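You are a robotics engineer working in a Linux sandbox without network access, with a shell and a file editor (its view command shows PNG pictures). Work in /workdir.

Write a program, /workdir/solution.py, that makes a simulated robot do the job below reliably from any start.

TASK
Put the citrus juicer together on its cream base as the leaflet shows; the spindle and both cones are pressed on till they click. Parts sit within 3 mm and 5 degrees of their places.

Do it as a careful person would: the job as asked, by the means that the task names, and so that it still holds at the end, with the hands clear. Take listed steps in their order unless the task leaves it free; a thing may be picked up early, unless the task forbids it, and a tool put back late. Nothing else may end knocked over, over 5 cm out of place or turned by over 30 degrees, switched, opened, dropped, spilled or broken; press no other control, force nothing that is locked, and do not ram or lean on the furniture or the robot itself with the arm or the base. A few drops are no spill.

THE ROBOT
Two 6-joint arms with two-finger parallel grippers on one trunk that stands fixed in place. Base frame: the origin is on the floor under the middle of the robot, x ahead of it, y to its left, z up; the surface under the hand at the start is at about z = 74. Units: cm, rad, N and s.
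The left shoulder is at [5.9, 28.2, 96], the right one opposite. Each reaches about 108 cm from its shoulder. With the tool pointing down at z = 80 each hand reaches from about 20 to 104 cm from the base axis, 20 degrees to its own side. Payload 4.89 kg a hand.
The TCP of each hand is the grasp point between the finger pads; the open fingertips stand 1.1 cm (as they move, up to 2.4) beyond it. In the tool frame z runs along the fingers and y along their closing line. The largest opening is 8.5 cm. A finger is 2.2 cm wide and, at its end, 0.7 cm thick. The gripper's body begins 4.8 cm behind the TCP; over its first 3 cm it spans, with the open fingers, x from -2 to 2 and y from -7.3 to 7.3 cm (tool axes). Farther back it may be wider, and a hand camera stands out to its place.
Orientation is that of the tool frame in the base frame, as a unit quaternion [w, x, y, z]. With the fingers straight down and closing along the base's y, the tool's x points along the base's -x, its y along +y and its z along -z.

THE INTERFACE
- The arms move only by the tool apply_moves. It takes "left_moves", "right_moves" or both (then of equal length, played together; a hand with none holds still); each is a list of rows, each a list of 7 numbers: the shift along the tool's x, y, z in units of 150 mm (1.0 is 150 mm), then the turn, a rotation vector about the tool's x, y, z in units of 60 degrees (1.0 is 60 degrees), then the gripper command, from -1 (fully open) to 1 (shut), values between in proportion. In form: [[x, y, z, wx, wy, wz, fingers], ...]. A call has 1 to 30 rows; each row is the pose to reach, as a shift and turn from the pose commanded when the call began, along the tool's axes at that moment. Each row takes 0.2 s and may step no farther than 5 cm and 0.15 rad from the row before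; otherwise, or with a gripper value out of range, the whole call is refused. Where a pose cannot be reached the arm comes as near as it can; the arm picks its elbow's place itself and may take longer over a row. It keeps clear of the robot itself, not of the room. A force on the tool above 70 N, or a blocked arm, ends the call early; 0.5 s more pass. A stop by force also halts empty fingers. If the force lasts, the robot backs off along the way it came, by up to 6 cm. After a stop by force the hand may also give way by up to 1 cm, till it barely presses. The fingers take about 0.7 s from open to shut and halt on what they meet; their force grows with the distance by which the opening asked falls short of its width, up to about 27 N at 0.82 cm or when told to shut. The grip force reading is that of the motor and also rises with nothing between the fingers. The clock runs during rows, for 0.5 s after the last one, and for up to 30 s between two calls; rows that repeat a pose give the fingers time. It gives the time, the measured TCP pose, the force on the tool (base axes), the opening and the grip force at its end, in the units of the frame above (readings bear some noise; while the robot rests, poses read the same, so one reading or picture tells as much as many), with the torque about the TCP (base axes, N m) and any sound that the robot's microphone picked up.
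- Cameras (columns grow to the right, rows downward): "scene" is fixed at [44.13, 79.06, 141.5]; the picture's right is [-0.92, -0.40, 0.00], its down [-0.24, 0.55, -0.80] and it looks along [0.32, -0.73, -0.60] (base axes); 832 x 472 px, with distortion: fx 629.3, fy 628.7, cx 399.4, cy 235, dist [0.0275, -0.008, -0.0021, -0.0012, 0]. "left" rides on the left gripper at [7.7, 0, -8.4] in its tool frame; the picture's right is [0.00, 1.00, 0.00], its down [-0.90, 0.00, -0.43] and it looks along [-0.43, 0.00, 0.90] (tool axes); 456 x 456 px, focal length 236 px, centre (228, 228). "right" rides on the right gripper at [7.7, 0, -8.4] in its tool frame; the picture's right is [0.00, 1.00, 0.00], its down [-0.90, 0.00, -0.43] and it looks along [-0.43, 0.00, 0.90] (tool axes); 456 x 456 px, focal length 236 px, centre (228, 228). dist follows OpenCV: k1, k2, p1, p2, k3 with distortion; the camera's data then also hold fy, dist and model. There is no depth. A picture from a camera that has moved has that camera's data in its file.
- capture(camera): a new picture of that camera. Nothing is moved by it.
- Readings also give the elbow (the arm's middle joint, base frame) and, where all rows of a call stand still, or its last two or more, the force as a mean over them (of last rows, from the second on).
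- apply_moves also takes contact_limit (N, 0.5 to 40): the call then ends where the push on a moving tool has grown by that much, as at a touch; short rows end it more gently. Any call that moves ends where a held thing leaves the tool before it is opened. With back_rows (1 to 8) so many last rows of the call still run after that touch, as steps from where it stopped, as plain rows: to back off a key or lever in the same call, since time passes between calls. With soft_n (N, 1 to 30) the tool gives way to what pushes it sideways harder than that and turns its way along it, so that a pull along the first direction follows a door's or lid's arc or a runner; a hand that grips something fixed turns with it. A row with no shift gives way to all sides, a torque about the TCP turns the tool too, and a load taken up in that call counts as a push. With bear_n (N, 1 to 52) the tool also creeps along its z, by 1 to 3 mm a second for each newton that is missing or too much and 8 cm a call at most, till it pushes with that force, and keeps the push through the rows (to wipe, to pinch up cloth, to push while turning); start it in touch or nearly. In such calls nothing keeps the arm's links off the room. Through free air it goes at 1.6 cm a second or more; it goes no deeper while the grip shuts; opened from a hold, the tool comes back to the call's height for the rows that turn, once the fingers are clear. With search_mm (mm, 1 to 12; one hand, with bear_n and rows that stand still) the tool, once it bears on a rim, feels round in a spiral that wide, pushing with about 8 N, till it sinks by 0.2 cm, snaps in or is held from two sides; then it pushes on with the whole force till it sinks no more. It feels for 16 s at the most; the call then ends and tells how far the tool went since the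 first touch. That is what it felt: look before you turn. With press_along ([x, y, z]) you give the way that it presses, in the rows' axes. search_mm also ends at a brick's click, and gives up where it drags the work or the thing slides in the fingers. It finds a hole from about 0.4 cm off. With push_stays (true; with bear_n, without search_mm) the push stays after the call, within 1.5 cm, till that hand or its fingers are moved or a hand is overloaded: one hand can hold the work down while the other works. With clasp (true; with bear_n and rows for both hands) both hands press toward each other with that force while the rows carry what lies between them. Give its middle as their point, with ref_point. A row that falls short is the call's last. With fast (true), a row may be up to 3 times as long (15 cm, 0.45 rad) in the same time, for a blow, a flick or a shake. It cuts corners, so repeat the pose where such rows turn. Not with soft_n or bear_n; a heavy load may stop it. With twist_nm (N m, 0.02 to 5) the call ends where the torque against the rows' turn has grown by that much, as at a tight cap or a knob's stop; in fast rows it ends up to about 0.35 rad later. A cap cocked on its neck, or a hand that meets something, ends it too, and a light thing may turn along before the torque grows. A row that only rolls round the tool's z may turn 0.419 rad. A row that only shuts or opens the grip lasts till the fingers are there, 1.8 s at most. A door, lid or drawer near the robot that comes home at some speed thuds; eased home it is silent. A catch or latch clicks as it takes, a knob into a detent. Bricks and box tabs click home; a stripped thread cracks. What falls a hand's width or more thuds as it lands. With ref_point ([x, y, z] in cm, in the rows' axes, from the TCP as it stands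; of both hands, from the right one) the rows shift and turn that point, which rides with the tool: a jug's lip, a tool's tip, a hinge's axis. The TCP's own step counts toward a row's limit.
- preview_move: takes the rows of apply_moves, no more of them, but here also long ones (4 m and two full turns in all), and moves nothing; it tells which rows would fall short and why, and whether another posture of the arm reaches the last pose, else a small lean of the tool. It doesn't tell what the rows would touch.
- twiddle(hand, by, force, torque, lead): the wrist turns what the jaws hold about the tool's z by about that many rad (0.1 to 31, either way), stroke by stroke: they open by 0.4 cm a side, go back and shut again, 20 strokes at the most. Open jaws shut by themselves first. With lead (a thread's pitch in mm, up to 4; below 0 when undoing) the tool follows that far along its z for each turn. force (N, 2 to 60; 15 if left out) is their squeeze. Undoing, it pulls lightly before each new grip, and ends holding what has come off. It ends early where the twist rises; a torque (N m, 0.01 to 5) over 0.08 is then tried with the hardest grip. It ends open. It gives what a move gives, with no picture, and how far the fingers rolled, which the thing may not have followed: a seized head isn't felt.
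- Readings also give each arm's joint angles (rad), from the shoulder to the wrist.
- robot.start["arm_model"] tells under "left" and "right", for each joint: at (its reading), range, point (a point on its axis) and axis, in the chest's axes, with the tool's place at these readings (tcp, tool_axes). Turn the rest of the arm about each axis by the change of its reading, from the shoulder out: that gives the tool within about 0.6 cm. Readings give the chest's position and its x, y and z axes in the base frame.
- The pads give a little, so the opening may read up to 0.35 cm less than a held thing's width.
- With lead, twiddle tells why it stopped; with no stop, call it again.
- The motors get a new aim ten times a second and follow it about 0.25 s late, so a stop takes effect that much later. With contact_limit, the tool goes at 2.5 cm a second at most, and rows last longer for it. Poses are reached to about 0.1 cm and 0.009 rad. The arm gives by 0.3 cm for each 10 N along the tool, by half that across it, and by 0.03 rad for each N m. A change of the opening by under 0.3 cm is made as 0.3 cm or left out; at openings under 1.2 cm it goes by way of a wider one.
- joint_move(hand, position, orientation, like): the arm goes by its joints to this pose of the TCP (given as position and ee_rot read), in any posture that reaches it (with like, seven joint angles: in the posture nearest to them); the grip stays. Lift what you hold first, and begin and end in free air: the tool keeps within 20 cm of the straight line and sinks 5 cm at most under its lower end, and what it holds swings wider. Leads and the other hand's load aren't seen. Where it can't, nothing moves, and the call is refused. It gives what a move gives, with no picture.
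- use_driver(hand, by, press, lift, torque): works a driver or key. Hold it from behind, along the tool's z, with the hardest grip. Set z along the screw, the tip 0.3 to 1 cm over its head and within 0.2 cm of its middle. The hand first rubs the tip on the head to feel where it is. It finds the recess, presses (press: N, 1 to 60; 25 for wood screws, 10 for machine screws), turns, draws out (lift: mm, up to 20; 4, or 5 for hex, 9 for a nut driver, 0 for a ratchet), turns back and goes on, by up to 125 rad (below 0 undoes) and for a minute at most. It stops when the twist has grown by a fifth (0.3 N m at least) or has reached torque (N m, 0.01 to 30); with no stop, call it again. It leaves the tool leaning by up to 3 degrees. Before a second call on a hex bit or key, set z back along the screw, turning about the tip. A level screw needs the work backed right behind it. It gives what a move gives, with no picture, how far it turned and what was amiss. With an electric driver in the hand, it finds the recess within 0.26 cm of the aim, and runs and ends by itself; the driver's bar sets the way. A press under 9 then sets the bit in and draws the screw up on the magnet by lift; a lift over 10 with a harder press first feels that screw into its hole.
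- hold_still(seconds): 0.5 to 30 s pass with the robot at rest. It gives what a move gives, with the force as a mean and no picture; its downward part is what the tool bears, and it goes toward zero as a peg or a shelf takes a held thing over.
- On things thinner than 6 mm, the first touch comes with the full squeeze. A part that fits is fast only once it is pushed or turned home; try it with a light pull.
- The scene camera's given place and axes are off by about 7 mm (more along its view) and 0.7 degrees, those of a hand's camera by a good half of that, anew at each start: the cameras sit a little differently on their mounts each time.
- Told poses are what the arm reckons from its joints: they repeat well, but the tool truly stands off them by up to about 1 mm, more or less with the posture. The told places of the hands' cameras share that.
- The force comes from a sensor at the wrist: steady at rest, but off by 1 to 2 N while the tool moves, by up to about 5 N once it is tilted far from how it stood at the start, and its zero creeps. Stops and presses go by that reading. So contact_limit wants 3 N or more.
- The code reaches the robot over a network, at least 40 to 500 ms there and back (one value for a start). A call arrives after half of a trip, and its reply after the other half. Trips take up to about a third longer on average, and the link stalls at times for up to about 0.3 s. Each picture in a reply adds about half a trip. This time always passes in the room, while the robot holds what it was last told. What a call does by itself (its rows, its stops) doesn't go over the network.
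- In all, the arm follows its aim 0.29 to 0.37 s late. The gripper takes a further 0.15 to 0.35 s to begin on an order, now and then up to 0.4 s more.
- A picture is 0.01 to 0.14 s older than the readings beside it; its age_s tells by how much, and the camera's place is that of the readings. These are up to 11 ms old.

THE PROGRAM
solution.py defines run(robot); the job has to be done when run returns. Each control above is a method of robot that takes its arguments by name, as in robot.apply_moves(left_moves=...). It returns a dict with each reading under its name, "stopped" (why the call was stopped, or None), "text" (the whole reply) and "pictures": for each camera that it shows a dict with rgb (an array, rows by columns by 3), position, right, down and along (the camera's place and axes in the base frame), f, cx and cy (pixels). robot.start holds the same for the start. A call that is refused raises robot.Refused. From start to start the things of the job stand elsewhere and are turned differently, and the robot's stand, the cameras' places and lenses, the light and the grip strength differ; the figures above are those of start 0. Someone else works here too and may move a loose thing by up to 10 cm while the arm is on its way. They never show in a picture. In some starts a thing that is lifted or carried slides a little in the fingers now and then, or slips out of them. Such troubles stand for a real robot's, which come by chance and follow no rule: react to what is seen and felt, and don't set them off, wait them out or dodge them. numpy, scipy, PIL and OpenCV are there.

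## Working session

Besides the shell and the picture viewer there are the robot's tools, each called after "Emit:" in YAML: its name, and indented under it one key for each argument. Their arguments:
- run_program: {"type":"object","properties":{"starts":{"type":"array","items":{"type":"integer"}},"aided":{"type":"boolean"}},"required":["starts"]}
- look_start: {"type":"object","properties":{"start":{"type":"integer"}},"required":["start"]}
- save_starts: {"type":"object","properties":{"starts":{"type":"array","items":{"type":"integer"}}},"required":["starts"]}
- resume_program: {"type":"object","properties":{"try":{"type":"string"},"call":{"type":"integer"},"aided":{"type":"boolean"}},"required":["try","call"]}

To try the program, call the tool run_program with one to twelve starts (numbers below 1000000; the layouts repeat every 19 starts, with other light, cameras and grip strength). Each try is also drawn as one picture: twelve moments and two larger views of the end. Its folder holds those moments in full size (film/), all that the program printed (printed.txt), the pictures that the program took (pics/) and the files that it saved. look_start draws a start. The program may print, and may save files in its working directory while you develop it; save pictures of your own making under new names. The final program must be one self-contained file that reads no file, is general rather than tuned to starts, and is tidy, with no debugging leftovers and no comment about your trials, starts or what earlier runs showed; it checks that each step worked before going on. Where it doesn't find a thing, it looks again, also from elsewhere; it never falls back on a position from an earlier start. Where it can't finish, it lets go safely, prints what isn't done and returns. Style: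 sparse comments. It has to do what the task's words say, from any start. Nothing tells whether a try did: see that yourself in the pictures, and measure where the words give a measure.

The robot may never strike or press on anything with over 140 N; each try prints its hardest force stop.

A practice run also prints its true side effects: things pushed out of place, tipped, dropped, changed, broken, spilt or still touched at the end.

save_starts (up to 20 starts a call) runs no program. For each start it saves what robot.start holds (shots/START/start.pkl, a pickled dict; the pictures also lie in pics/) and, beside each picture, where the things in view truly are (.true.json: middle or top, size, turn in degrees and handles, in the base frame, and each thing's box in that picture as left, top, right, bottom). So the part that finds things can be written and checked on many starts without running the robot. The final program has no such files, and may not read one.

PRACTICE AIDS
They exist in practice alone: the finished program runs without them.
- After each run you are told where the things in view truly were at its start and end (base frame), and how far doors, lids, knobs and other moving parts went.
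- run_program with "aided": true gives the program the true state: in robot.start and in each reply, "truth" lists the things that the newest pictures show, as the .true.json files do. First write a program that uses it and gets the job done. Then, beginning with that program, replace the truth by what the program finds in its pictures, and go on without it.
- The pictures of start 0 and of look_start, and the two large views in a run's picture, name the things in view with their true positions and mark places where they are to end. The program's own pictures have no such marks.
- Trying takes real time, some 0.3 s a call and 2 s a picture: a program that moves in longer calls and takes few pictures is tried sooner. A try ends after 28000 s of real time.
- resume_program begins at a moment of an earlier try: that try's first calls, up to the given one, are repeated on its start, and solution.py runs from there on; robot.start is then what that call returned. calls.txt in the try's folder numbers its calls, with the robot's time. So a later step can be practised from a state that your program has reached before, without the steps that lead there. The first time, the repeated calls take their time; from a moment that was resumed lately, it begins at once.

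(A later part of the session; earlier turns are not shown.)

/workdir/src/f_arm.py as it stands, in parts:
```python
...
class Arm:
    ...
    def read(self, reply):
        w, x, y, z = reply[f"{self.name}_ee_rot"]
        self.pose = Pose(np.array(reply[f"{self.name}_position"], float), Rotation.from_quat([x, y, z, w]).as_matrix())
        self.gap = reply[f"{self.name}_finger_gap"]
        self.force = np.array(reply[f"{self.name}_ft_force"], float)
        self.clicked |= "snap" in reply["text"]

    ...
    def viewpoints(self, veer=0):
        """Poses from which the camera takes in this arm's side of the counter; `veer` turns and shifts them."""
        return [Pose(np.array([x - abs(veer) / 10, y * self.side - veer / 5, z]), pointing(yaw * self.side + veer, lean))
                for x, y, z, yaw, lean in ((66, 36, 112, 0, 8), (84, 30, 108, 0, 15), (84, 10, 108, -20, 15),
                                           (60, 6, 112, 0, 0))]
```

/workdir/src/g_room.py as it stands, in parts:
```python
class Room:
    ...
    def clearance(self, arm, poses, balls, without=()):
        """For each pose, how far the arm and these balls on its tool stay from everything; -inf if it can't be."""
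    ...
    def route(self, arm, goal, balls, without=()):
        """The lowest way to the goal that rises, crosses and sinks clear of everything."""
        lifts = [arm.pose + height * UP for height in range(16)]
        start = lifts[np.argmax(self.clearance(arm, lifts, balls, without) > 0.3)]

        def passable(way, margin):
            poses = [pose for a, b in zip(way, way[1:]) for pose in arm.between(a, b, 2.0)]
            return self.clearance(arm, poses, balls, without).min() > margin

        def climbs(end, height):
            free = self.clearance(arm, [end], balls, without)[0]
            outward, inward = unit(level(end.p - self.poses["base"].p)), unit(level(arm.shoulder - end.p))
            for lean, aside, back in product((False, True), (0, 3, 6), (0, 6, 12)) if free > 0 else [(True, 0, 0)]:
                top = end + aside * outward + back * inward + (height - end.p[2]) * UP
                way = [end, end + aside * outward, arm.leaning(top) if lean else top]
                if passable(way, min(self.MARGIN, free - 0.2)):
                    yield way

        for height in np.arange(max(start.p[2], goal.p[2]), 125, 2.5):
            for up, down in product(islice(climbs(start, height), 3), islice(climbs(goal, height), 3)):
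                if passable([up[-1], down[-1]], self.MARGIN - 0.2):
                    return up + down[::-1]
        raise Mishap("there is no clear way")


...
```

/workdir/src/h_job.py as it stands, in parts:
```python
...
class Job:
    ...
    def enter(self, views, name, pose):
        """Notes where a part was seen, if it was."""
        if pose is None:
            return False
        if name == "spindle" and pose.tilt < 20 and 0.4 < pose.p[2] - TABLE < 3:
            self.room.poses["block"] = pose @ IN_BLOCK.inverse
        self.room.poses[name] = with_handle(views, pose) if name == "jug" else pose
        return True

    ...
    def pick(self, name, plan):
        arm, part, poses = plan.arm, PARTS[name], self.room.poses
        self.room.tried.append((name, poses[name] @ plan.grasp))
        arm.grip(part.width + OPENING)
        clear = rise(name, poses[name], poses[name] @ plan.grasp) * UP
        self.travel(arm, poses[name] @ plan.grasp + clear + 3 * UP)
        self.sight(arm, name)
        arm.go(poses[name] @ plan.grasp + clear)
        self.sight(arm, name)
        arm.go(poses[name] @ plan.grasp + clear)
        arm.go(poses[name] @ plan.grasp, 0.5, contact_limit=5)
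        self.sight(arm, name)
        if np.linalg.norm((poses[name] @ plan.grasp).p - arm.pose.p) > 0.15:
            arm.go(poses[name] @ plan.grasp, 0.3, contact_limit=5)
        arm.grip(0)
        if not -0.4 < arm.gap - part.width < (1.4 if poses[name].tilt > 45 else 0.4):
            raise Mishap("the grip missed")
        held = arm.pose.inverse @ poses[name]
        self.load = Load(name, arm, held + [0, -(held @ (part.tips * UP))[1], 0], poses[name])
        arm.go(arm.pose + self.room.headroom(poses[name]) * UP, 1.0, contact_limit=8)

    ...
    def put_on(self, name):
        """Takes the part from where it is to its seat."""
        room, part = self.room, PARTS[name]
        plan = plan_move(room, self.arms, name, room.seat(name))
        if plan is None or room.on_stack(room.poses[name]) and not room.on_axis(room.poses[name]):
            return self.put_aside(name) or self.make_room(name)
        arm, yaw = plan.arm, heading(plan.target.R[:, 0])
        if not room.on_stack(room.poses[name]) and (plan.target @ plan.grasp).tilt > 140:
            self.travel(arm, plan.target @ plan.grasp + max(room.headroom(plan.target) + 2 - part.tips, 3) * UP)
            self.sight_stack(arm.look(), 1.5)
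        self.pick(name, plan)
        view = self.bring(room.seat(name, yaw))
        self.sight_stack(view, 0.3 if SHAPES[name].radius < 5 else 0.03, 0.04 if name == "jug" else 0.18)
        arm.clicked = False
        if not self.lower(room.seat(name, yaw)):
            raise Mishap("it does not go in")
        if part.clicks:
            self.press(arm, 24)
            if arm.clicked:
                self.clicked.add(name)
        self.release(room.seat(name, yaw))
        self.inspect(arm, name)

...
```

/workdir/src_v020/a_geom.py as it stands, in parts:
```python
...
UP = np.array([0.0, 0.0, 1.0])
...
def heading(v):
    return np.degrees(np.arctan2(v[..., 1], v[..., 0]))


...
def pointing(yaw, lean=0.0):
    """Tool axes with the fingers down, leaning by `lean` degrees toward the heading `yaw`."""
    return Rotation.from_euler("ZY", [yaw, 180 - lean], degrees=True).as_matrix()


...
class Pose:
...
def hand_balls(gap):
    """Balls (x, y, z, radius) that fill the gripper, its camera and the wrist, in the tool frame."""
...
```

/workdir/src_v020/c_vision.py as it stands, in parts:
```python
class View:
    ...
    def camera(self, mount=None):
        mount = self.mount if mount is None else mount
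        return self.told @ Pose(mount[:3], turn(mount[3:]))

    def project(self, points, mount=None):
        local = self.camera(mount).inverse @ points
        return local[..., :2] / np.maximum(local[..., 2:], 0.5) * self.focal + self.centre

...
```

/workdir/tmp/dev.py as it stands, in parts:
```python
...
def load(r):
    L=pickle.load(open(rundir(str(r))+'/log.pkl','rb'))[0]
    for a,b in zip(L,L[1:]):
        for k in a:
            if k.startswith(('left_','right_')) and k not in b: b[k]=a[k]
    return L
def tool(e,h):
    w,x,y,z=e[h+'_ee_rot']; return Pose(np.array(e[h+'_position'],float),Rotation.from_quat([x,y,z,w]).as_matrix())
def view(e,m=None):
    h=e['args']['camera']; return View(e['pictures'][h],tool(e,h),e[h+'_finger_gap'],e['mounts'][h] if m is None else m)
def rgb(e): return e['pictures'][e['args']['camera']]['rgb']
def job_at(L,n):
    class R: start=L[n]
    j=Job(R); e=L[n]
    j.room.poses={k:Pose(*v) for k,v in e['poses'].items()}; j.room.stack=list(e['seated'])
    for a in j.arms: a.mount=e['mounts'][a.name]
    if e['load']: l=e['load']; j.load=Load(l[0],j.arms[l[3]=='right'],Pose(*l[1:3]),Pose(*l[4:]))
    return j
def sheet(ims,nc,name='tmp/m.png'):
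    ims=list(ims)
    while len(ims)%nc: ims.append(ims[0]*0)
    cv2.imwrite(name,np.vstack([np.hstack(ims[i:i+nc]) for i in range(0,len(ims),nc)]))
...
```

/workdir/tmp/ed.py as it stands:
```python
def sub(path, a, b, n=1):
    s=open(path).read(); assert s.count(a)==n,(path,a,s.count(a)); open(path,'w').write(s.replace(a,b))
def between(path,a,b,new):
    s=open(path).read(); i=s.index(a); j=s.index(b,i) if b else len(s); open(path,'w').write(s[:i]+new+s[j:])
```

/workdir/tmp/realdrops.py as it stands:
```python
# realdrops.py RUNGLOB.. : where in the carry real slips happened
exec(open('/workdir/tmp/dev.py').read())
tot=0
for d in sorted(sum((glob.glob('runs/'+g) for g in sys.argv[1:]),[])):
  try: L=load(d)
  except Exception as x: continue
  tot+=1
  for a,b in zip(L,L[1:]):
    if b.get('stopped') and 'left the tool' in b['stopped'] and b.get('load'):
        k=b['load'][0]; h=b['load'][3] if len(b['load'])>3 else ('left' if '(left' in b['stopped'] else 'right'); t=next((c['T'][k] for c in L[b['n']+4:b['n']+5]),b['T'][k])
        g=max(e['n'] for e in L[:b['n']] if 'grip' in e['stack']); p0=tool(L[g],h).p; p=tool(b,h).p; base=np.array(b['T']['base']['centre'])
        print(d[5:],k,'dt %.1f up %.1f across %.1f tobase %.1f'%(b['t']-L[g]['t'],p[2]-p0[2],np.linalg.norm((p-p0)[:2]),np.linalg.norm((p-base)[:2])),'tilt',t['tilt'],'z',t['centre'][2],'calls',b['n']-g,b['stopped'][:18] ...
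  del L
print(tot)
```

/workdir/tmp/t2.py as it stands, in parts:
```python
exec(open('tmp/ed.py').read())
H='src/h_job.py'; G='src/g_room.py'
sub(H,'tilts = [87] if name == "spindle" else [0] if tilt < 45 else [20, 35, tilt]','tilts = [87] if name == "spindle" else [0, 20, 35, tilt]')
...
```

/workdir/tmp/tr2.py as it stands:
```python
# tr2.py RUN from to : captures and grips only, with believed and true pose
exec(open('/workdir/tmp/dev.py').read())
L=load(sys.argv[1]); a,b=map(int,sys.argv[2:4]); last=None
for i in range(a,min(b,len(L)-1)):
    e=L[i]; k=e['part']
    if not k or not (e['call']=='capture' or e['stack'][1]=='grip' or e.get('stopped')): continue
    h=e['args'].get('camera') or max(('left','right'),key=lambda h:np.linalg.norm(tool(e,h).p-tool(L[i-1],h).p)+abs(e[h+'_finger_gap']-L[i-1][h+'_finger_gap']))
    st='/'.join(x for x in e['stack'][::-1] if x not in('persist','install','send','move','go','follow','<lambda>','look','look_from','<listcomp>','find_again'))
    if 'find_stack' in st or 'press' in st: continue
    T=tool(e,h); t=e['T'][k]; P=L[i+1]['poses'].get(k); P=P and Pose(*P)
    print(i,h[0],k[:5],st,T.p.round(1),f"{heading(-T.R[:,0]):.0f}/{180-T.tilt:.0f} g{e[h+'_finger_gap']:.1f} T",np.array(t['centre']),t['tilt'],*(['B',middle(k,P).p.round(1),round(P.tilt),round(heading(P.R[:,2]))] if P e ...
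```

```bash
cd /workdir; cat > tmp/p72.py <<'E'
exec(open('/workdir/tmp/dev.py').read())
for r in ('028_start72','028_start76','027_start58'):
    L=load(r); last=None
    for i,e in enumerate(L):
        y=e['T']['jug']['yaw']
        if y!=last and e['T']['jug']['centre'][2]>83 and np.hypot(*(np.array(e['T']['jug']['centre'])-e['T']['base']['centre'])[:2])<3: print(r,i,e['part'],e['stack'][:4],y)
        last=y
for r,i in (('028_start75',383),('027_start62',274)):
    L=load(r)
    for e in L[i:i+9]: print(e['n'],bool(e.get('stopped')),np.round(e['right_ft_force'],2),e['right_moment'],round(heading(-tool(e,'right').R[:,0])))
E
timeout 300 python3 tmp/p72.py | cut -c1-160
```

```text
028_start72 60 jug ['send', 'move', 'go', 'follow'] -95.0
028_start76 76 jug ['send', 'move', 'go', 'follow'] -87.0
028_start76 79 jug ['send', 'move', 'lower', 'put_on'] -88.0
028_start76 81 jug ['send', 'grip', 'release', 'put_on'] -87.0
027_start58 60 jug ['send', 'move', 'go', 'follow'] -92.0
027_start58 64 jug ['send', 'grip', 'release', 'put_on'] -93.0
383 False [-0.4 -1.  -0.9] [0.13, -0.04, 0.03] 30
384 False [-0.6 -0.8 -0.7] [0.11, -0.08, 0.05] 30
385 True [-0.2 -1.3  1.7] [0.2, 0.05, 0.07] 30
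386 False [-0.6 -0.3  0.9] [0.14, 0.01, 0.03] 30
387 True [-0.4 -0.7  0.6] [0.19, 0.04, 0.04] 30
388 False [-0.8 -0.4 -0.5] [0.05, -0.1, 0.01] 30
389 False [-0.5 -1.1 -0.9] [0.14, -0.06, 0.02] 30
390 True [ 0.3 -1.2  0.2] [0.24, 0.08, 0.04] 30
391 False [-0.5 -1.  -1.7] [0.13, -0.06, 0.03] 30
274 False [-0.2 -0.8 -0.7] [0.12, 0.0, 0.0] 31
275 False [ 0.  -0.5 -1. ] [0.07, 0.03, 0.04] 30
276 True [-0.1 -0.9  0.4] [0.03, -0.08, 0.03] 31
277 False [ 0.5 -0.5  0.6] [-0.02, -0.07, 0.04] 30
278 True [-0.4 -0.7  0.9] [-0.07, -0.15, 0.03] 30
279 False [-0.2 -0.5 -0.9] [0.07, 0.0, 0.01] 30
280 False [-0.1 -1.1 -1.1] [0.16, 0.01, 0.01] 31
281 True [-0.4 -1.   0. ] [0.14, -0.08, 0.01] 31
282 False [ 0.  -0.7 -1. ] [0.11, 0.02, 0.0] 31
```

```bash
cd /workdir && python3 - <<'E'
exec(open('tmp/ed.py').read())
sub('src/g_room.py','''        lifts = [arm.pose + height * UP for height in range(16)]
        start = lifts[np.argmax(self.clearance(arm, lifts, balls, without) > 0.3)]
''','''        ways_out = [arm.pose + height * UP for height in range(16)] + arm.between(arm.pose, arm.rest, 1.0)
        start = ways_out[np.argmax(self.clearance(arm, ways_out, balls, without) > 0.3)]
''')
E
cat > tmp/p70b.py <<'E'
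exec(open('/workdir/tmp/dev.py').read())
L=load('028_start70')
j=job_at(L,len(L)-1); _,j.room.clutter,j.room.counter=pickle.load(open('runs/028_start70/log.pkl','rb'))
a=j.arms[1]; print([ (p.p.round(1),round(180-p.tilt)) for p in j.room.route(a,a.rest,hand_balls(a.gap))])
L=load('026_start38')
I=[i for i,e in enumerate(L) if e['part']=='large cone' and 'free_hands' in e['stack']]; print(I)
E
timeout 200 python3 tmp/p70b.py; timeout 200 python3 tmp/tr2.py 026_start38 440 613 | grep large | cut -c1-170 | head -40
```

```text
[(array([ 92.2,  -7.7, 101.4]), 15), (array([ 92.2,  -7.7, 101.4]), 15), (array([ 86.7,  -9.9, 106. ]), 15), (array([ 45., -52., 106.]), 0), (array([ 45., -52., 106.]), 0), (array([ 45., -52., 106.]), 0)]
[445, 446, 447, 483, 484, 485, 486, 487, 488, 489]
443 l large put_on/bring/grip [70.8  1.4 98.8] -26/2 g6.7 T [66.9 -5.4 76.5] 151 B [60.1 -6.  76.9] 0 0 
444 l large put_on/bring/grip [70.8  1.4 98.8] -26/2 g0.0 T [68.6 -9.5 76.3] 126 B [60.1 -6.  76.9] 0 0 
445 l large free_hands/grip [70.8  1.4 98.8] -26/2 g0.0 T [69.5 -8.8 76.3] 125 B [70.8  1.4 99.3] 2 48 
446 l large free_hands/grip [70.8  1.4 98.8] -26/2 g1.5 T [69.5 -8.8 76.3] 125 B [70.8  1.4 99.3] 2 48 
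459 l large find [ 56.4  12.9 112.1] -35/0 g8.5 T [69.5 -8.8 76.3] 125 B [70.8 -8.9 76.6] 95 5 
464 r large find/examine/grip [70.8 -8.8 91.5] -48/0 g8.5 T [69.5 -8.8 76.3] 125 B [70.8 -8.9 76.6] 95 5 
465 r large find/examine [70.8 -8.8 91.5] -48/0 g8.5 T [69.5 -8.8 76.3] 125 B [70.8 -8.9 76.6] 95 5 
468 r large find/examine [70.8 -8.9 89.5] 32/0 g8.5 T [69.5 -8.8 76.3] 125 B [69.4 -8.8 76.2] 126 138 
469 l large put_on/put_aside/pick/grip [ 45.  52. 106.] 10/0 g7.5 T [69.5 -8.8 76.3] 125 B [69.4 -8.8 76.2] 126 138 
475 l large put_on/put_aside/pick/sight [69.6 -8.9 86.6] -42/51 g7.5 T [69.5 -8.8 76.3] 125 B [69.3 -8.6 76.4] 124 138 
477 l large put_on/put_aside/pick/sight [69.4 -8.7 83.8] -43/49 g7.5 T [69.5 -8.8 76.3] 125 B [69.3 -8.7 76.4] 123 138 
480 l large put_on/put_aside/pick/sight [69.4 -8.8 77.8] -42/48 g7.5 T [69.5 -8.8 76.3] 125 B [69.4 -8.8 76.3] 124 138 
481 l large put_on/put_aside/pick/grip [69.4 -8.8 77.8] -42/48 g5.6 T [69.5 -8.8 76.3] 125 B [69.4 -8.8 76.3] 124 138 
483 l large free_hands/grip [69.4 -8.8 79.8] -42/48 g5.6 T [69.5 -8.8 78.3] 125 B [69.4 -8.7 78.4] 124 138 
487 l large free_hands/set_down/lower [69.4 -8.9 77.8] -42/48 g5.6 T [69.6 -8.9 76.3] 125 B [69.4 -8.8 76.3] 124 138 STOP
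488 l large free_hands/set_down/release/grip [69.4 -8.9 77.8] -42/48 g7.2 T [69.5 -9.  76.2] 125 B [69.4 -8.8 76.3] 124 138 
503 r large find [ 84. -10. 108.] 20/15 g8.5 T [69.5 -9.  76.2] 125 
506 r large find [ 60.   -5.9 112. ] 0/0 g8.5 T [69.5 -9.  76.2] 125 B [70.2 -9.6 76.8] 0 0 
509 r large find/examine [70.2 -9.6 89.8] -13/0 g8.5 T [69.5 -9.  76.2] 125 B [70.2 -9.6 76.8] 0 0 
511 r large find/examine [70.2 -9.6 89.8] 67/0 g8.5 T [69.5 -9.  76.2] 125 B [69.4 -8.9 76.1] 126 135 
512 r large put_on/put_aside/pick/grip [70.2 -9.6 89.8] 67/0 g7.5 T [69.5 -9.  76.2] 125 B [69.4 -8.9 76.1] 126 135 
516 r large put_on/put_aside/pick/sight [69.4 -9.  86.5] -28/51 g7.5 T [69.5 -9.  76.2] 125 B [69.3 -8.9 76.2] 124 136 
518 r large put_on/put_aside/pick/sight [69.4 -9.  83.6] -28/48 g7.5 T [69.5 -9.  76.2] 125 B [69.4 -8.9 76.2] 123 136 
521 r large put_on/put_aside/pick/sight [69.5 -9.  77.7] -28/48 g7.5 T [69.5 -9.  76.2] 125 B [69.6 -9.  76.1] 125 134 
523 r large put_on/put_aside/pick/grip [69.6 -9.  77.6] -29/49 g5.7 T [69.6 -8.8 76.3] 126 B [69.6 -9.  76.1] 125 134 
526 r large put_on/put_aside/bring/bring [ 69.4 -13.2  79.6] -17/57 g5.7 T [ 68.4 -12.3  80. ] 23 B [ 68.6 -12.   79.6] 21 144 
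528 r large put_on/put_aside/set_down/lower [ 69.4 -13.3  77.2] -17/58 g5.7 T [ 68.5 -12.5  77.6] 21 B [ 68.6 -12.   77.7] 20 145 STOP
529 r large put_on/put_aside/set_down/release/grip [ 69.4 -13.3  77.2] -17/58 g7.2 T [ 69.3 -13.   76.8] 0 B [ 68.6 -12.   77.7] 20 145 
546 r large put_on/put_aside/find/grip [ 80.5 -17.  107.8] 55/15 g8.5 T [ 69.3 -13.   76.8] 0 
547 r large put_on/put_aside/find [ 80.5 -17.  107.8] 55/15 g8.5 T [ 69.3 -13.   76.8] 0 B [ 69.3 -13.   76.8] 0 0 
550 r large put_on/put_aside/find/examine [ 69.3 -13.   89.8] 20/0 g8.5 T [ 69.3 -13.   76.8] 0 B [ 69.3 -13.   76.8] 0 0 
552 r large put_on/put_aside/find/examine [ 69.3 -13.   89.8] 99/0 g8.5 T [ 69.3 -13.   76.8] 0 B [ 69.2 -13.   76.8] 0 0 
557 l large put_on [ 76.   5. 100.] -20/0 g8.5 T [ 69.3 -13.   76.8] 0 B [ 69.2 -13.   76.8] 0 0 
558 l large put_on/pick/grip [ 76.   5. 100.] -20/0 g7.5 T [ 69.3 -13.   76.8] 0 B [ 69.2 -13.   76.8] 0 0 
561 l large put_on/pick/sight [ 69.3 -13.1  86.2] -10/0 g7.5 T [ 69.3 -13.   76.8] 0 B [ 69.3 -13.   76.9] 0 0 
563 l large put_on/pick/sight [ 69.2 -13.   83.1] -10/0 g7.5 T [ 69.3 -13.   76.8] 0 B [ 69.3 -13.   76.9] 0 0 
566 l large put_on/pick/sight [ 69.2 -13.   76.4] -10/0 g7.5 T [ 69.3 -13.   76.8] 0 B [ 69.3 -13.   77. ] 0 0 
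567 l large put_on/pick/grip [ 69.2 -13.   76.4] -10/0 g5.8 T [ 69.3 -12.9  76.8] 0 B [ 69.3 -13.   77. ] 0 0 
571 l large put_on/bring/bring [76.1  5.  98.8] -20/0 g5.8 T [76.2  5.1 99.1] 0 B [76.2  5.1 99.3] 0 -20 
574 l large put_on/lower [76.   5.  93.2] -20/1 g5.8 T [76.   5.  93.5] 0 B [76.2  5.1 99.3] 0 -20 STOP
```

```bash
cd /workdir && python3 - <<'E'
exec(open('tmp/ed.py').read())
sub('src/h_job.py','''        self.room.tried.append((name, poses[name] @ plan.grasp))
''','')
sub('src/h_job.py','''        arm, yaw = plan.arm, heading(plan.target.R[:, 0])
''','''        arm, yaw = plan.arm, heading(plan.target.R[:, 0])
        room.tried.append((name, room.poses[name] @ plan.grasp))
''')
sub('src/h_job.py','''            return False
        self.pick(name, plan)
''','''            return False
        room.tried.append((name, room.poses[name] @ plan.grasp))
        self.pick(name, plan)
''')
sub('src/f_arm.py','''        return [Pose(np.array([x - abs(veer) / 10, y * self.side - veer / 5, z]), pointing(yaw * self.side + veer, lean))
                for x, y, z, yaw, lean in ((66, 36, 112, 0, 8), (84, 30, 108, 0, 15), (84, 10, 108, -20, 15),
                                           (60, 6, 112, 0, 0))]''','''        stations = (66, 36, 112, 0, 8), (84, 30, 108, 0, 15), (84, 10, 108, -20, 15), (60, 6, 112, 0, 0)
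        shift = np.array([abs(veer) / 10, veer / 5, 0])
        return [Pose([x, y * self.side, z] - shift, pointing(yaw * self.side + veer, lean))
                for x, y, z, yaw, lean in stations]''')
E
./build.sh dev; awk 'length>120' src/[a-y]*.py
```

```text
1413 solution.py
```

Emit:
run_program:
  starts: [70,77,78,79,80,81,82,83,84,85,86,87]
  aided: true

```text
start 70: the program ran to its end; ended at 448 s after 257 calls; force stops 0; side effects: none; picture: runs/029_start70/film.png
truly, at the start (base frame, cm): juicer base middle [76.0, 0.0, 78.6], turned -90.0 degrees; juice jug middle [88.3, 39.1, 77.2], turned 162.0 degrees; fine sieve middle [71.3, 17.3, 75.2], turned -171.0 degrees; pulp basket middle [63.5, -17.4, 75.7], turned 89.0 degrees; pulp paddle middle [79.2, -29.2, 75.6], turned -67.0 degrees; dome lid middle [96.7, -33.7, 79.0], turned 105.0 degrees; drive spindle middle [65.8, 30.9, 80.0], turned -93.0 degrees; small cone middle [93.3, -7.0, 75.8], turned -17.0 degrees; large cone middle [92.0, 12.2, 76.8], turned -137.0 degrees; spindle block middle [65.8, 30.9, 75.7], turned -93.0 degrees
truly, at the end (base frame, cm): juicer base middle [76.0, 0.0, 78.6], turned -90.0 degrees; juice jug middle [76.0, -2.2, 84.2], turned -92.0 degrees; fine sieve middle [76.1, 0.1, 86.7], turned 179.0 degrees; pulp basket middle [76.1, 0.0, 88.0], turned 99.0 degrees; pulp paddle middle [76.0, -1.1, 88.7], turned -90.0 degrees; dome lid middle [76.0, 0.0, 93.9], turned 126.0 degrees; large cone middle [76.0, 0.0, 93.4], turned -147.0 degrees; spindle block middle [65.8, 30.9, 75.7], turned -93.0 degrees

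start 77: the program ran to its end; ended at 521 s after 299 calls; force stops 0; side effects: none; picture: runs/029_start77/film.png
truly, at the start (base frame, cm): juicer base middle [76.2, 11.5, 78.6], turned -89.0 degrees; juice jug middle [91.3, 42.2, 77.2], turned 82.0 degrees; fine sieve middle [73.9, 30.1, 75.2], turned -90.0 degrees; pulp basket middle [59.5, -6.1, 75.7], turned -99.0 degrees; pulp paddle middle [72.6, -34.6, 75.6], turned 16.0 degrees; dome lid middle [91.2, -11.5, 79.0], turned 27.0 degrees; drive spindle middle [59.4, 36.8, 80.0], turned -58.0 degrees; small cone middle [85.7, 25.7, 75.8], turned -22.0 degrees; large cone middle [93.2, 8.6, 76.8], turned -85.0 degrees; spindle block middle [59.4, 36.8, 75.7], turned -58.0 degrees
truly, at the end (base frame, cm): juicer base middle [76.2, 11.5, 78.6], turned -89.0 degrees; juice jug middle [76.0, 9.3, 84.2], turned -96.0 degrees; fine sieve middle [76.2, 11.5, 86.7], turned -100.0 degrees; pulp basket middle [76.3, 11.5, 88.0], turned -47.0 degrees; pulp paddle middle [77.1, 12.0, 88.7], turned 29.0 degrees; dome lid middle [76.3, 11.4, 93.9], turned 47.0 degrees; large cone middle [76.2, 11.5, 93.4], turned -31.0 degrees; spindle block middle [59.4, 36.8, 75.7], turned -58.0 degrees
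basket: it slipped out of the hand

start 78: the program ran to its end; ended at 490 s after 268 calls; force stops 0; side effects: none; picture: runs/029_start78/film.png
truly, at the start (base frame, cm): juicer base middle [71.1, -4.4, 78.6], turned -161.0 degrees; juice jug middle [88.2, 37.8, 77.2], turned 74.0 degrees; fine sieve middle [77.1, 17.3, 75.2], turned -95.0 degrees; pulp basket middle [54.7, -27.1, 75.7], turned 166.0 degrees; pulp paddle middle [75.0, -28.4, 75.6], turned -144.0 degrees; dome lid middle [91.0, -16.9, 79.0], turned -11.0 degrees; drive spindle middle [62.6, 19.9, 80.0], turned -93.0 degrees; small cone middle [93.0, 18.9, 75.8], turned 0.0 degrees; large cone middle [91.3, -0.5, 76.8], turned -149.0 degrees; spindle block middle [62.6, 19.9, 75.7], turned -93.0 degrees
truly, at the end (base frame, cm): juicer base middle [71.1, -4.4, 78.6], turned -161.0 degrees; juice jug middle [71.0, -6.6, 84.2], turned -92.0 degrees; fine sieve middle [71.1, -4.4, 86.7], turned -116.0 degrees; pulp basket middle [71.1, -4.4, 88.0], turned -174.0 degrees; pulp paddle middle [71.1, -5.6, 88.7], turned -90.0 degrees; dome lid middle [71.1, -4.4, 93.9], turned -1.0 degrees; large cone middle [71.1, -4.4, 93.4], turned -158.0 degrees

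start 79: the program ran to its end; ended at 2233 s after 875 calls; force stops 0; side effects: none; picture: runs/029_start79/film.png
truly, at the start (base frame, cm): juicer base middle [81.0, 10.0, 78.6], turned -90.0 degrees; juice jug middle [94.5, 39.1, 77.2], turned 4.0 degrees; fine sieve middle [73.1, 27.3, 75.2], turned 90.0 degrees; pulp basket middle [77.8, -10.0, 75.7], turned 158.0 degrees; pulp paddle middle [71.5, -29.6, 75.6], turned 24.0 degrees; dome lid middle [98.2, -16.0, 79.0], turned -64.0 degrees; drive spindle middle [78.2, 40.9, 80.0], turned -99.0 degrees; small cone middle [100.6, 4.0, 75.8], turned 56.0 degrees; large cone middle [95.2, 24.2, 76.8], turned 170.0 degrees; spindle block middle [78.2, 40.9, 75.7], turned -99.0 degrees
truly, at the end (base frame, cm): juicer base middle [81.0, 10.0, 78.6], turned -90.0 degrees; juice jug middle [81.0, 7.9, 84.2], turned -90.0 degrees; fine sieve middle [81.0, 10.0, 86.7], turned 79.0 degrees; pulp basket middle [81.0, 10.0, 88.0], turned -171.0 degrees; pulp paddle middle [81.9, 10.5, 88.7], turned 30.0 degrees; dome lid middle [98.2, -16.0, 79.0], turned -64.0 degrees; drive spindle middle [81.0, 10.0, 86.5], turned -118.0 degrees; small cone middle [81.0, 10.0, 92.2], turned -102.0 degrees; large cone middle [91.7, 5.4, 76.8], turned -155.0 degrees
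jug: it slipped out of the hand
basket: it is not where it was
basket: it slipped out of the hand
large cone: it slipped out of the hand
large cone: it slipped out of the hand
large cone: it cannot be taken from where it is
large cone: it cannot be taken from where it is
large cone: it cannot be taken from where it is
large cone: it cannot be taken from where it is
large cone: it cannot be taken from where it is
large cone: it cannot be taken from where it is
large cone: it cannot be taken from where it is
large cone: it cannot be taken from where it is
large cone: it cannot be taken from where it is
large cone: it cannot be taken from where it is
large cone: it cannot be taken from where it is
large cone: it cannot be taken from where it is
Stopped: the large cone would not go on. Not put on: large cone, lid.

start 80: the program ran to its end; ended at 819 s after 419 calls; force stops 0; side effects: none; picture: runs/029_start80/film.png
truly, at the start (base frame, cm): juicer base middle [72.6, -4.8, 78.6], turned -97.0 degrees; juice jug middle [86.9, 36.2, 77.2], turned 176.0 degrees; fine sieve middle [85.5, 14.1, 75.2], turned -20.0 degrees; pulp basket middle [77.6, -26.6, 75.7], turned -90.0 degrees; pulp paddle middle [71.2, -49.7, 75.6], turned -97.0 degrees; dome lid middle [96.3, -36.3, 79.0], turned -58.0 degrees; drive spindle middle [66.1, 16.1, 80.0], turned -66.0 degrees; small cone middle [64.6, -19.5, 75.8], turned 171.0 degrees; large cone middle [91.4, -6.1, 76.8], turned 176.0 degrees; spindle block middle [66.1, 16.1, 75.7], turned -66.0 degrees
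truly, at the end (base frame, cm): juicer base middle [72.6, -4.8, 78.6], turned -97.0 degrees; juice jug middle [72.6, -7.0, 84.2], turned -88.0 degrees; fine sieve middle [72.6, -4.8, 86.7], turned -56.0 degrees; pulp basket middle [72.6, -4.8, 88.0], turned -70.0 degrees; pulp paddle middle [72.6, -5.9, 88.7], turned -90.0 degrees; dome lid middle [72.5, -4.8, 93.9], turned -30.0 degrees; large cone middle [72.6, -4.8, 93.4], turned 75.0 degrees
sieve: it slipped out of the hand
large cone: it slipped out of the hand
large cone: there is no clear way

start 81: the program ran to its end; ended at 474 s after 255 calls; force stops 0; side effects: none; picture: runs/029_start81/film.png
truly, at the start (base frame, cm): juicer base middle [72.6, 5.1, 78.6], turned -87.0 degrees; juice jug middle [87.4, 44.3, 77.2], turned -85.0 degrees; fine sieve middle [82.6, 23.2, 75.2], turned -178.0 degrees; pulp basket middle [71.2, -12.8, 75.7], turned -87.0 degrees; pulp paddle middle [67.0, -38.3, 75.6], turned 40.0 degrees; dome lid middle [88.6, -27.8, 79.0], turned 102.0 degrees; drive spindle middle [64.7, 34.2, 80.0], turned -104.0 degrees; small cone middle [54.1, -20.3, 75.8], turned 44.0 degrees; large cone middle [88.9, -1.4, 76.8], turned -127.0 degrees; spindle block middle [64.7, 34.2, 75.7], turned -104.0 degrees
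truly, at the end (base frame, cm): juicer base middle [72.6, 5.1, 78.6], turned -87.0 degrees; juice jug middle [72.6, 2.9, 84.2], turned -89.0 degrees; fine sieve middle [72.5, 5.1, 86.7], turned 162.0 degrees; pulp basket middle [72.5, 5.1, 88.0], turned -98.0 degrees; pulp paddle middle [73.6, 5.7, 88.7], turned 30.0 degrees; dome lid middle [72.5, 5.0, 93.9], turned 130.0 degrees; small cone middle [72.6, 5.1, 92.2], turned 64.0 degrees; large cone middle [72.6, 5.1, 93.4], turned -119.0 degrees; spindle block middle [64.7, 34.2, 75.7], turned -104.0 degrees

start 82: the program ran to its end; ended at 523 s after 287 calls; force stops 0; side effects: none; picture: runs/029_start82/film.png
truly, at the start (base frame, cm): juicer base middle [72.2, -4.1, 78.6], turned -91.0 degrees; juice jug middle [92.1, 24.3, 77.2], turned 88.0 degrees; fine sieve middle [75.4, 16.9, 75.2], turned -88.0 degrees; pulp basket middle [77.2, -21.8, 75.7], turned -5.0 degrees; pulp paddle middle [68.2, -40.1, 75.6], turned 135.0 degrees; dome lid middle [86.6, -46.3, 79.0], turned -116.0 degrees; drive spindle middle [61.3, 13.7, 80.0], turned -90.0 degrees; small cone middle [91.4, -14.2, 75.8], turned 50.0 degrees; large cone middle [93.4, -0.2, 76.8], turned 11.0 degrees; spindle block middle [61.3, 13.7, 75.7], turned -90.0 degrees
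truly, at the end (base frame, cm): juicer base middle [72.2, -4.1, 78.6], turned -91.0 degrees; juice jug middle [72.1, -6.3, 84.2], turned -92.0 degrees; fine sieve middle [72.2, -4.1, 86.7], turned -108.0 degrees; pulp basket middle [72.2, -4.0, 88.0], turned 12.0 degrees; pulp paddle middle [71.2, -3.5, 88.7], turned 153.0 degrees; dome lid middle [72.2, -4.0, 93.9], turned -86.0 degrees; large cone middle [72.2, -4.1, 93.4], turned 10.0 degrees
basket: it is not where it was

start 83: the program ran to its end; ended at 1148 s after 379 calls; force stops 0; side effects: none; picture: runs/029_start83/film.png
truly, at the start (base frame, cm): juicer base middle [62.1, 0.2, 78.6], turned 87.0 degrees; juice jug middle [84.3, 34.5, 77.2], turned 92.0 degrees; fine sieve middle [67.2, 17.4, 75.2], turned -98.0 degrees; pulp basket middle [75.0, -17.1, 75.7], turned 11.0 degrees; pulp paddle middle [79.9, -35.0, 75.6], turned -150.0 degrees; dome lid middle [95.5, -32.5, 79.0], turned 92.0 degrees; drive spindle middle [58.6, 31.6, 80.0], turned -60.0 degrees; small cone middle [82.1, 8.2, 75.8], turned -139.0 degrees; large cone middle [88.1, -0.8, 76.8], turned -23.0 degrees; spindle block middle [58.6, 31.6, 75.7], turned -60.0 degrees
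truly, at the end (base frame, cm): juicer base middle [62.1, 0.2, 78.6], turned 87.0 degrees; juice jug middle [62.1, -2.0, 84.2], turned -90.0 degrees; fine sieve middle [62.2, 0.3, 86.7], turned -118.0 degrees; pulp basket middle [62.1, 0.2, 88.0], turned 31.0 degrees; pulp paddle middle [62.1, -0.8, 88.7], turned -89.0 degrees; dome lid middle [91.9, -6.0, 78.6], turned 151.0 degrees; small cone middle [62.1, 0.2, 92.2], turned -153.0 degrees; large cone middle [62.1, 0.2, 93.4], turned -13.0 degrees; spindle block middle [58.6, 31.6, 75.7], turned -60.0 degrees
lid: it slipped out of the hand
Stopped: the lid is not to be found. Not put on: lid.

start 84: the program ran to its end; ended at 510 s after 288 calls; force stops 0; side effects: none; picture: runs/029_start84/film.png
truly, at the start (base frame, cm): juicer base middle [79.2, -1.9, 78.6], turned -78.0 degrees; juice jug middle [96.3, 21.7, 77.2], turned 80.0 degrees; fine sieve middle [80.5, 17.5, 75.2], turned -90.0 degrees; pulp basket middle [68.6, -24.4, 75.7], turned 30.0 degrees; pulp paddle middle [80.0, -43.1, 75.6], turned -52.0 degrees; dome lid middle [96.5, -27.9, 79.0], turned -89.0 degrees; drive spindle middle [66.5, 29.1, 80.0], turned -59.0 degrees; small cone middle [98.1, -13.8, 75.8], turned -59.0 degrees; large cone middle [59.9, 8.0, 76.8], turned 179.0 degrees; spindle block middle [66.5, 29.1, 75.7], turned -59.0 degrees
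truly, at the end (base frame, cm): juicer base middle [79.2, -1.9, 78.6], turned -78.0 degrees; juice jug middle [79.1, -4.1, 84.2], turned -92.0 degrees; fine sieve middle [79.2, -1.9, 86.7], turned -111.0 degrees; pulp basket middle [79.2, -1.9, 88.0], turned 50.0 degrees; pulp paddle middle [80.2, -1.4, 88.7], turned 30.0 degrees; dome lid middle [79.1, -1.9, 93.9], turned -69.0 degrees; drive spindle middle [79.2, -1.9, 86.5], turned -79.0 degrees; small cone middle [79.2, -1.9, 92.2], turned -79.0 degrees; large cone middle [79.2, -1.9, 93.4], turned 170.0 degrees; spindle block middle [66.5, 29.2, 75.7], turned -59.0 degrees
sieve: it is not where it was

start 85: the program ran to its end; ended at 583 s after 322 calls; force stops 0; side effects: none; picture: runs/029_start85/film.png
truly, at the start (base frame, cm): juicer base middle [80.4, 9.6, 78.6], turned -85.0 degrees; juice jug middle [93.6, 46.2, 77.2], turned 100.0 degrees; fine sieve middle [69.1, 27.4, 75.2], turned 90.0 degrees; pulp basket middle [80.9, -10.9, 75.7], turned -98.0 degrees; pulp paddle middle [65.0, -24.7, 75.6], turned 70.0 degrees; dome lid middle [90.3, -32.3, 79.0], turned -13.0 degrees; drive spindle middle [69.7, 42.5, 80.0], turned -96.0 degrees; small cone middle [95.3, -2.1, 75.8], turned 59.0 degrees; large cone middle [102.6, 12.7, 76.8], turned -4.0 degrees; spindle block middle [69.7, 42.5, 75.7], turned -96.0 degrees
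truly, at the end (base frame, cm): juicer base middle [80.4, 9.6, 78.6], turned -85.0 degrees; juice jug middle [80.5, 7.4, 84.2], turned -88.0 degrees; fine sieve middle [80.4, 9.7, 86.7], turned 80.0 degrees; pulp basket middle [80.4, 9.6, 88.0], turned -88.0 degrees; pulp paddle middle [79.4, 10.1, 88.7], turned 150.0 degrees; dome lid middle [80.3, 9.5, 93.9], turned 17.0 degrees; large cone middle [80.4, 9.6, 93.4], turned 11.0 degrees; spindle block middle [69.7, 42.5, 75.7], turned -96.0 degrees
basket: it slipped out of the hand

start 86: the program ran to its end; ended at 446 s after 257 calls; force stops 0; side effects: none; picture: runs/029_start86/film.png
truly, at the start (base frame, cm): juicer base middle [71.7, -1.4, 78.6], turned -88.0 degrees; juice jug middle [89.3, 40.3, 77.2], turned -134.0 degrees; fine sieve middle [66.0, 18.0, 75.2], turned -86.0 degrees; pulp basket middle [72.8, -19.6, 75.7], turned 171.0 degrees; pulp paddle middle [93.9, -13.4, 75.6], turned 166.0 degrees; dome lid middle [91.4, -29.4, 79.0], turned -83.0 degrees; drive spindle middle [67.7, 31.4, 80.0], turned -113.0 degrees; small cone middle [88.8, 0.2, 75.8], turned 161.0 degrees; large cone middle [78.9, 21.8, 76.8], turned 165.0 degrees; spindle block middle [67.7, 31.4, 75.7], turned -113.0 degrees
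truly, at the end (base frame, cm): juicer base middle [71.7, -1.4, 78.6], turned -88.0 degrees; juice jug middle [71.7, -3.6, 84.2], turned -90.0 degrees; fine sieve middle [71.8, -1.4, 86.7], turned -96.0 degrees; pulp basket middle [71.7, -1.4, 88.0], turned 141.0 degrees; pulp paddle middle [70.8, -0.9, 88.7], turned 151.0 degrees; dome lid middle [71.8, -1.4, 93.9], turned -62.0 degrees; large cone middle [71.7, -1.4, 93.4], turned 156.0 degrees; spindle block middle [67.7, 31.4, 75.7], turned -113.0 degrees

start 87: the program ran to its end; ended at 806 s after 427 calls; force stops 0; side effects: none; picture: runs/029_start87/film.png
truly, at the start (base frame, cm): juicer base middle [75.0, 4.9, 78.6], turned -89.0 degrees; juice jug middle [89.2, 43.6, 77.2], turned 120.0 degrees; fine sieve middle [67.6, 25.1, 75.2], turned 88.0 degrees; pulp basket middle [69.1, -12.3, 75.7], turned 78.0 degrees; pulp paddle middle [75.6, -29.1, 75.6], turned -179.0 degrees; dome lid middle [92.0, -24.0, 79.0], turned -94.0 degrees; drive spindle middle [72.5, 38.4, 80.0], turned -94.0 degrees; small cone middle [96.3, 5.2, 75.8], turned -19.0 degrees; large cone middle [92.9, -3.1, 76.8], turned 85.0 degrees; spindle block middle [72.5, 38.4, 75.7], turned -94.0 degrees
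truly, at the end (base frame, cm): juicer base middle [75.0, 4.9, 78.6], turned -89.0 degrees; juice jug middle [74.9, 2.7, 84.2], turned -96.0 degrees; fine sieve middle [75.0, 4.9, 86.7], turned 69.0 degrees; pulp basket middle [75.0, 4.9, 88.0], turned 85.0 degrees; pulp paddle middle [74.0, 5.5, 88.7], turned 150.0 degrees; dome lid middle [75.0, 4.9, 93.9], turned -74.0 degrees; small cone middle [75.0, 4.9, 92.2], turned 10.0 degrees; large cone middle [75.0, 4.9, 93.4], turned 80.0 degrees; spindle block middle [72.5, 38.3, 75.7], turned -94.0 degrees
spindle: it does not go in
paddle: it slipped out of the hand
```

```bash
cd /workdir && timeout 200 python3 tmp/realdrops.py '028_start*' '029_start*' | cut -c1-110; cat > tmp/p83.py <<'E'
exec(open('/workdir/tmp/dev.py').read())
ims=[]
for r in ('029_start83','027_start57'):
    L=load(r); t=L[-1]['T']['lid']; print(t); c0=np.array(t['centre'])
    C=[i for i,e in enumerate(L) if e['call']=='capture' and e['part']=='lid' and 'find' in e['stack'] and e['T']['lid']['tilt']>90]
    C=sorted(C,key=lambda i:np.linalg.norm(view(L[i]).project(c0[None])[0]-228)+3*np.linalg.norm(view(L[i]).camera().p-c0))[:(6 if '83' in r else 2)]
    for i in C:
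        e=L[i]; v=view(e); c=v.project(c0[None])[0]
        s=2.0; M=np.array([[-s,0,175+s*c[0]],[0,-s,175+s*c[1]]])
        ims.append(cv2.warpAffine(np.ascontiguousarray(rgb(e)[...,::-1]),M,(350,350),flags=cv2.INTER_CUBIC)); print(r,i,v.camera().p.round())
sheet(ims,4)
E
timeout 300 python3 tmp/p83.py
```

```text
028_start60 jug dt 3.7 up 11.8 across 0.1 tobase 31.1 tilt 0 z 77.2 calls 2 stopped in row 4 (
028_start70 small cone dt 4.2 up 20.4 across 0.1 tobase 18.4 tilt 101 z 76.6 calls 2 stopped in row 8 (
028_start72 basket dt 3.6 up 15.2 across 0.1 tobase 19.4 tilt 0 z 75.7 calls 2 stopped in row 6 (
028_start75 sieve dt 4.0 up 16.4 across 0.0 tobase 16.8 tilt 0 z 75.2 calls 2 stopped in row 7 (
028_start75 basket dt 3.6 up 11.8 across 0.0 tobase 22.1 tilt 0 z 75.7 calls 2 stopped in row 5 (
028_start75 basket dt 4.0 up 17.6 across 0.1 tobase 22.2 tilt 0 z 75.7 calls 2 stopped in row 7 (
029_start77 basket dt 4.2 up 20.3 across 0.1 tobase 24.2 tilt 0 z 75.7 calls 2 stopped in row 8 (
029_start79 jug dt 3.5 up 11.7 across 0.0 tobase 31.1 tilt 0 z 77.2 calls 2 stopped in row 4 (
029_start79 basket dt 3.7 up 16.4 across 0.0 tobase 24.7 tilt 0 z 75.7 calls 2 stopped in row 7 (
029_start79 large cone dt 4.4 up 22.5 across 0.1 tobase 20.1 tilt 0 z 76.8 calls 2 stopped in row 9 (
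029_start79 large cone dt 4.0 up 18.1 across 4.8 tobase 16.5 tilt 0 z 76.8 calls 2 stopped in row 8 (
029_start80 sieve dt 3.3 up 12.3 across 0.0 tobase 23.0 tilt 0 z 75.2 calls 2 stopped in row 5 (
029_start80 large cone dt 4.3 up 22.5 across 6.1 tobase 13.6 tilt 125 z 76.3 calls 2 stopped in row 9 (
029_start83 lid dt 6.9 up 24.7 across 17.2 tobase 29.8 tilt 141 z 78.6 calls 3 stopped in row 6 (
029_start85 basket dt 4.7 up 20.1 across 0.2 tobase 20.2 tilt 0 z 75.7 calls 3 stopped in row 1 (
029_start87 paddle dt 6.4 up 20.4 across 17.7 tobase 16.4 tilt 0 z 75.6 calls 3 stopped in row 8 (
24
{'name': 'dome lid', 'centre': [91.9, -6.0, 78.6], 'size': [14.5, 14.5, 10.0], 'yaw': 151.0, 'tilt': 141, 'foot_top_z': [68.8, 88.5]}
029_start83 294 [ 80.  -3. 106.]
029_start83 361 [ 83.   1. 107.]
029_start83 296 [ 84. -12. 106.]
029_start83 316 [ 75. -25. 113.]
029_start83 355 [ 71.  -1. 114.]
029_start83 363 [ 82.  -9. 105.]
{'name': 'dome lid', 'centre': [116.0, -32.3, 78.6], 'size': [14.5, 14.5, 10.0], 'yaw': -20.0, 'tilt': 141, 'foot_top_z': [69.9, 87.4]}
027_start57 388 [ 74. -31. 114.]
027_start57 353 [ 72. -18. 114.]
```

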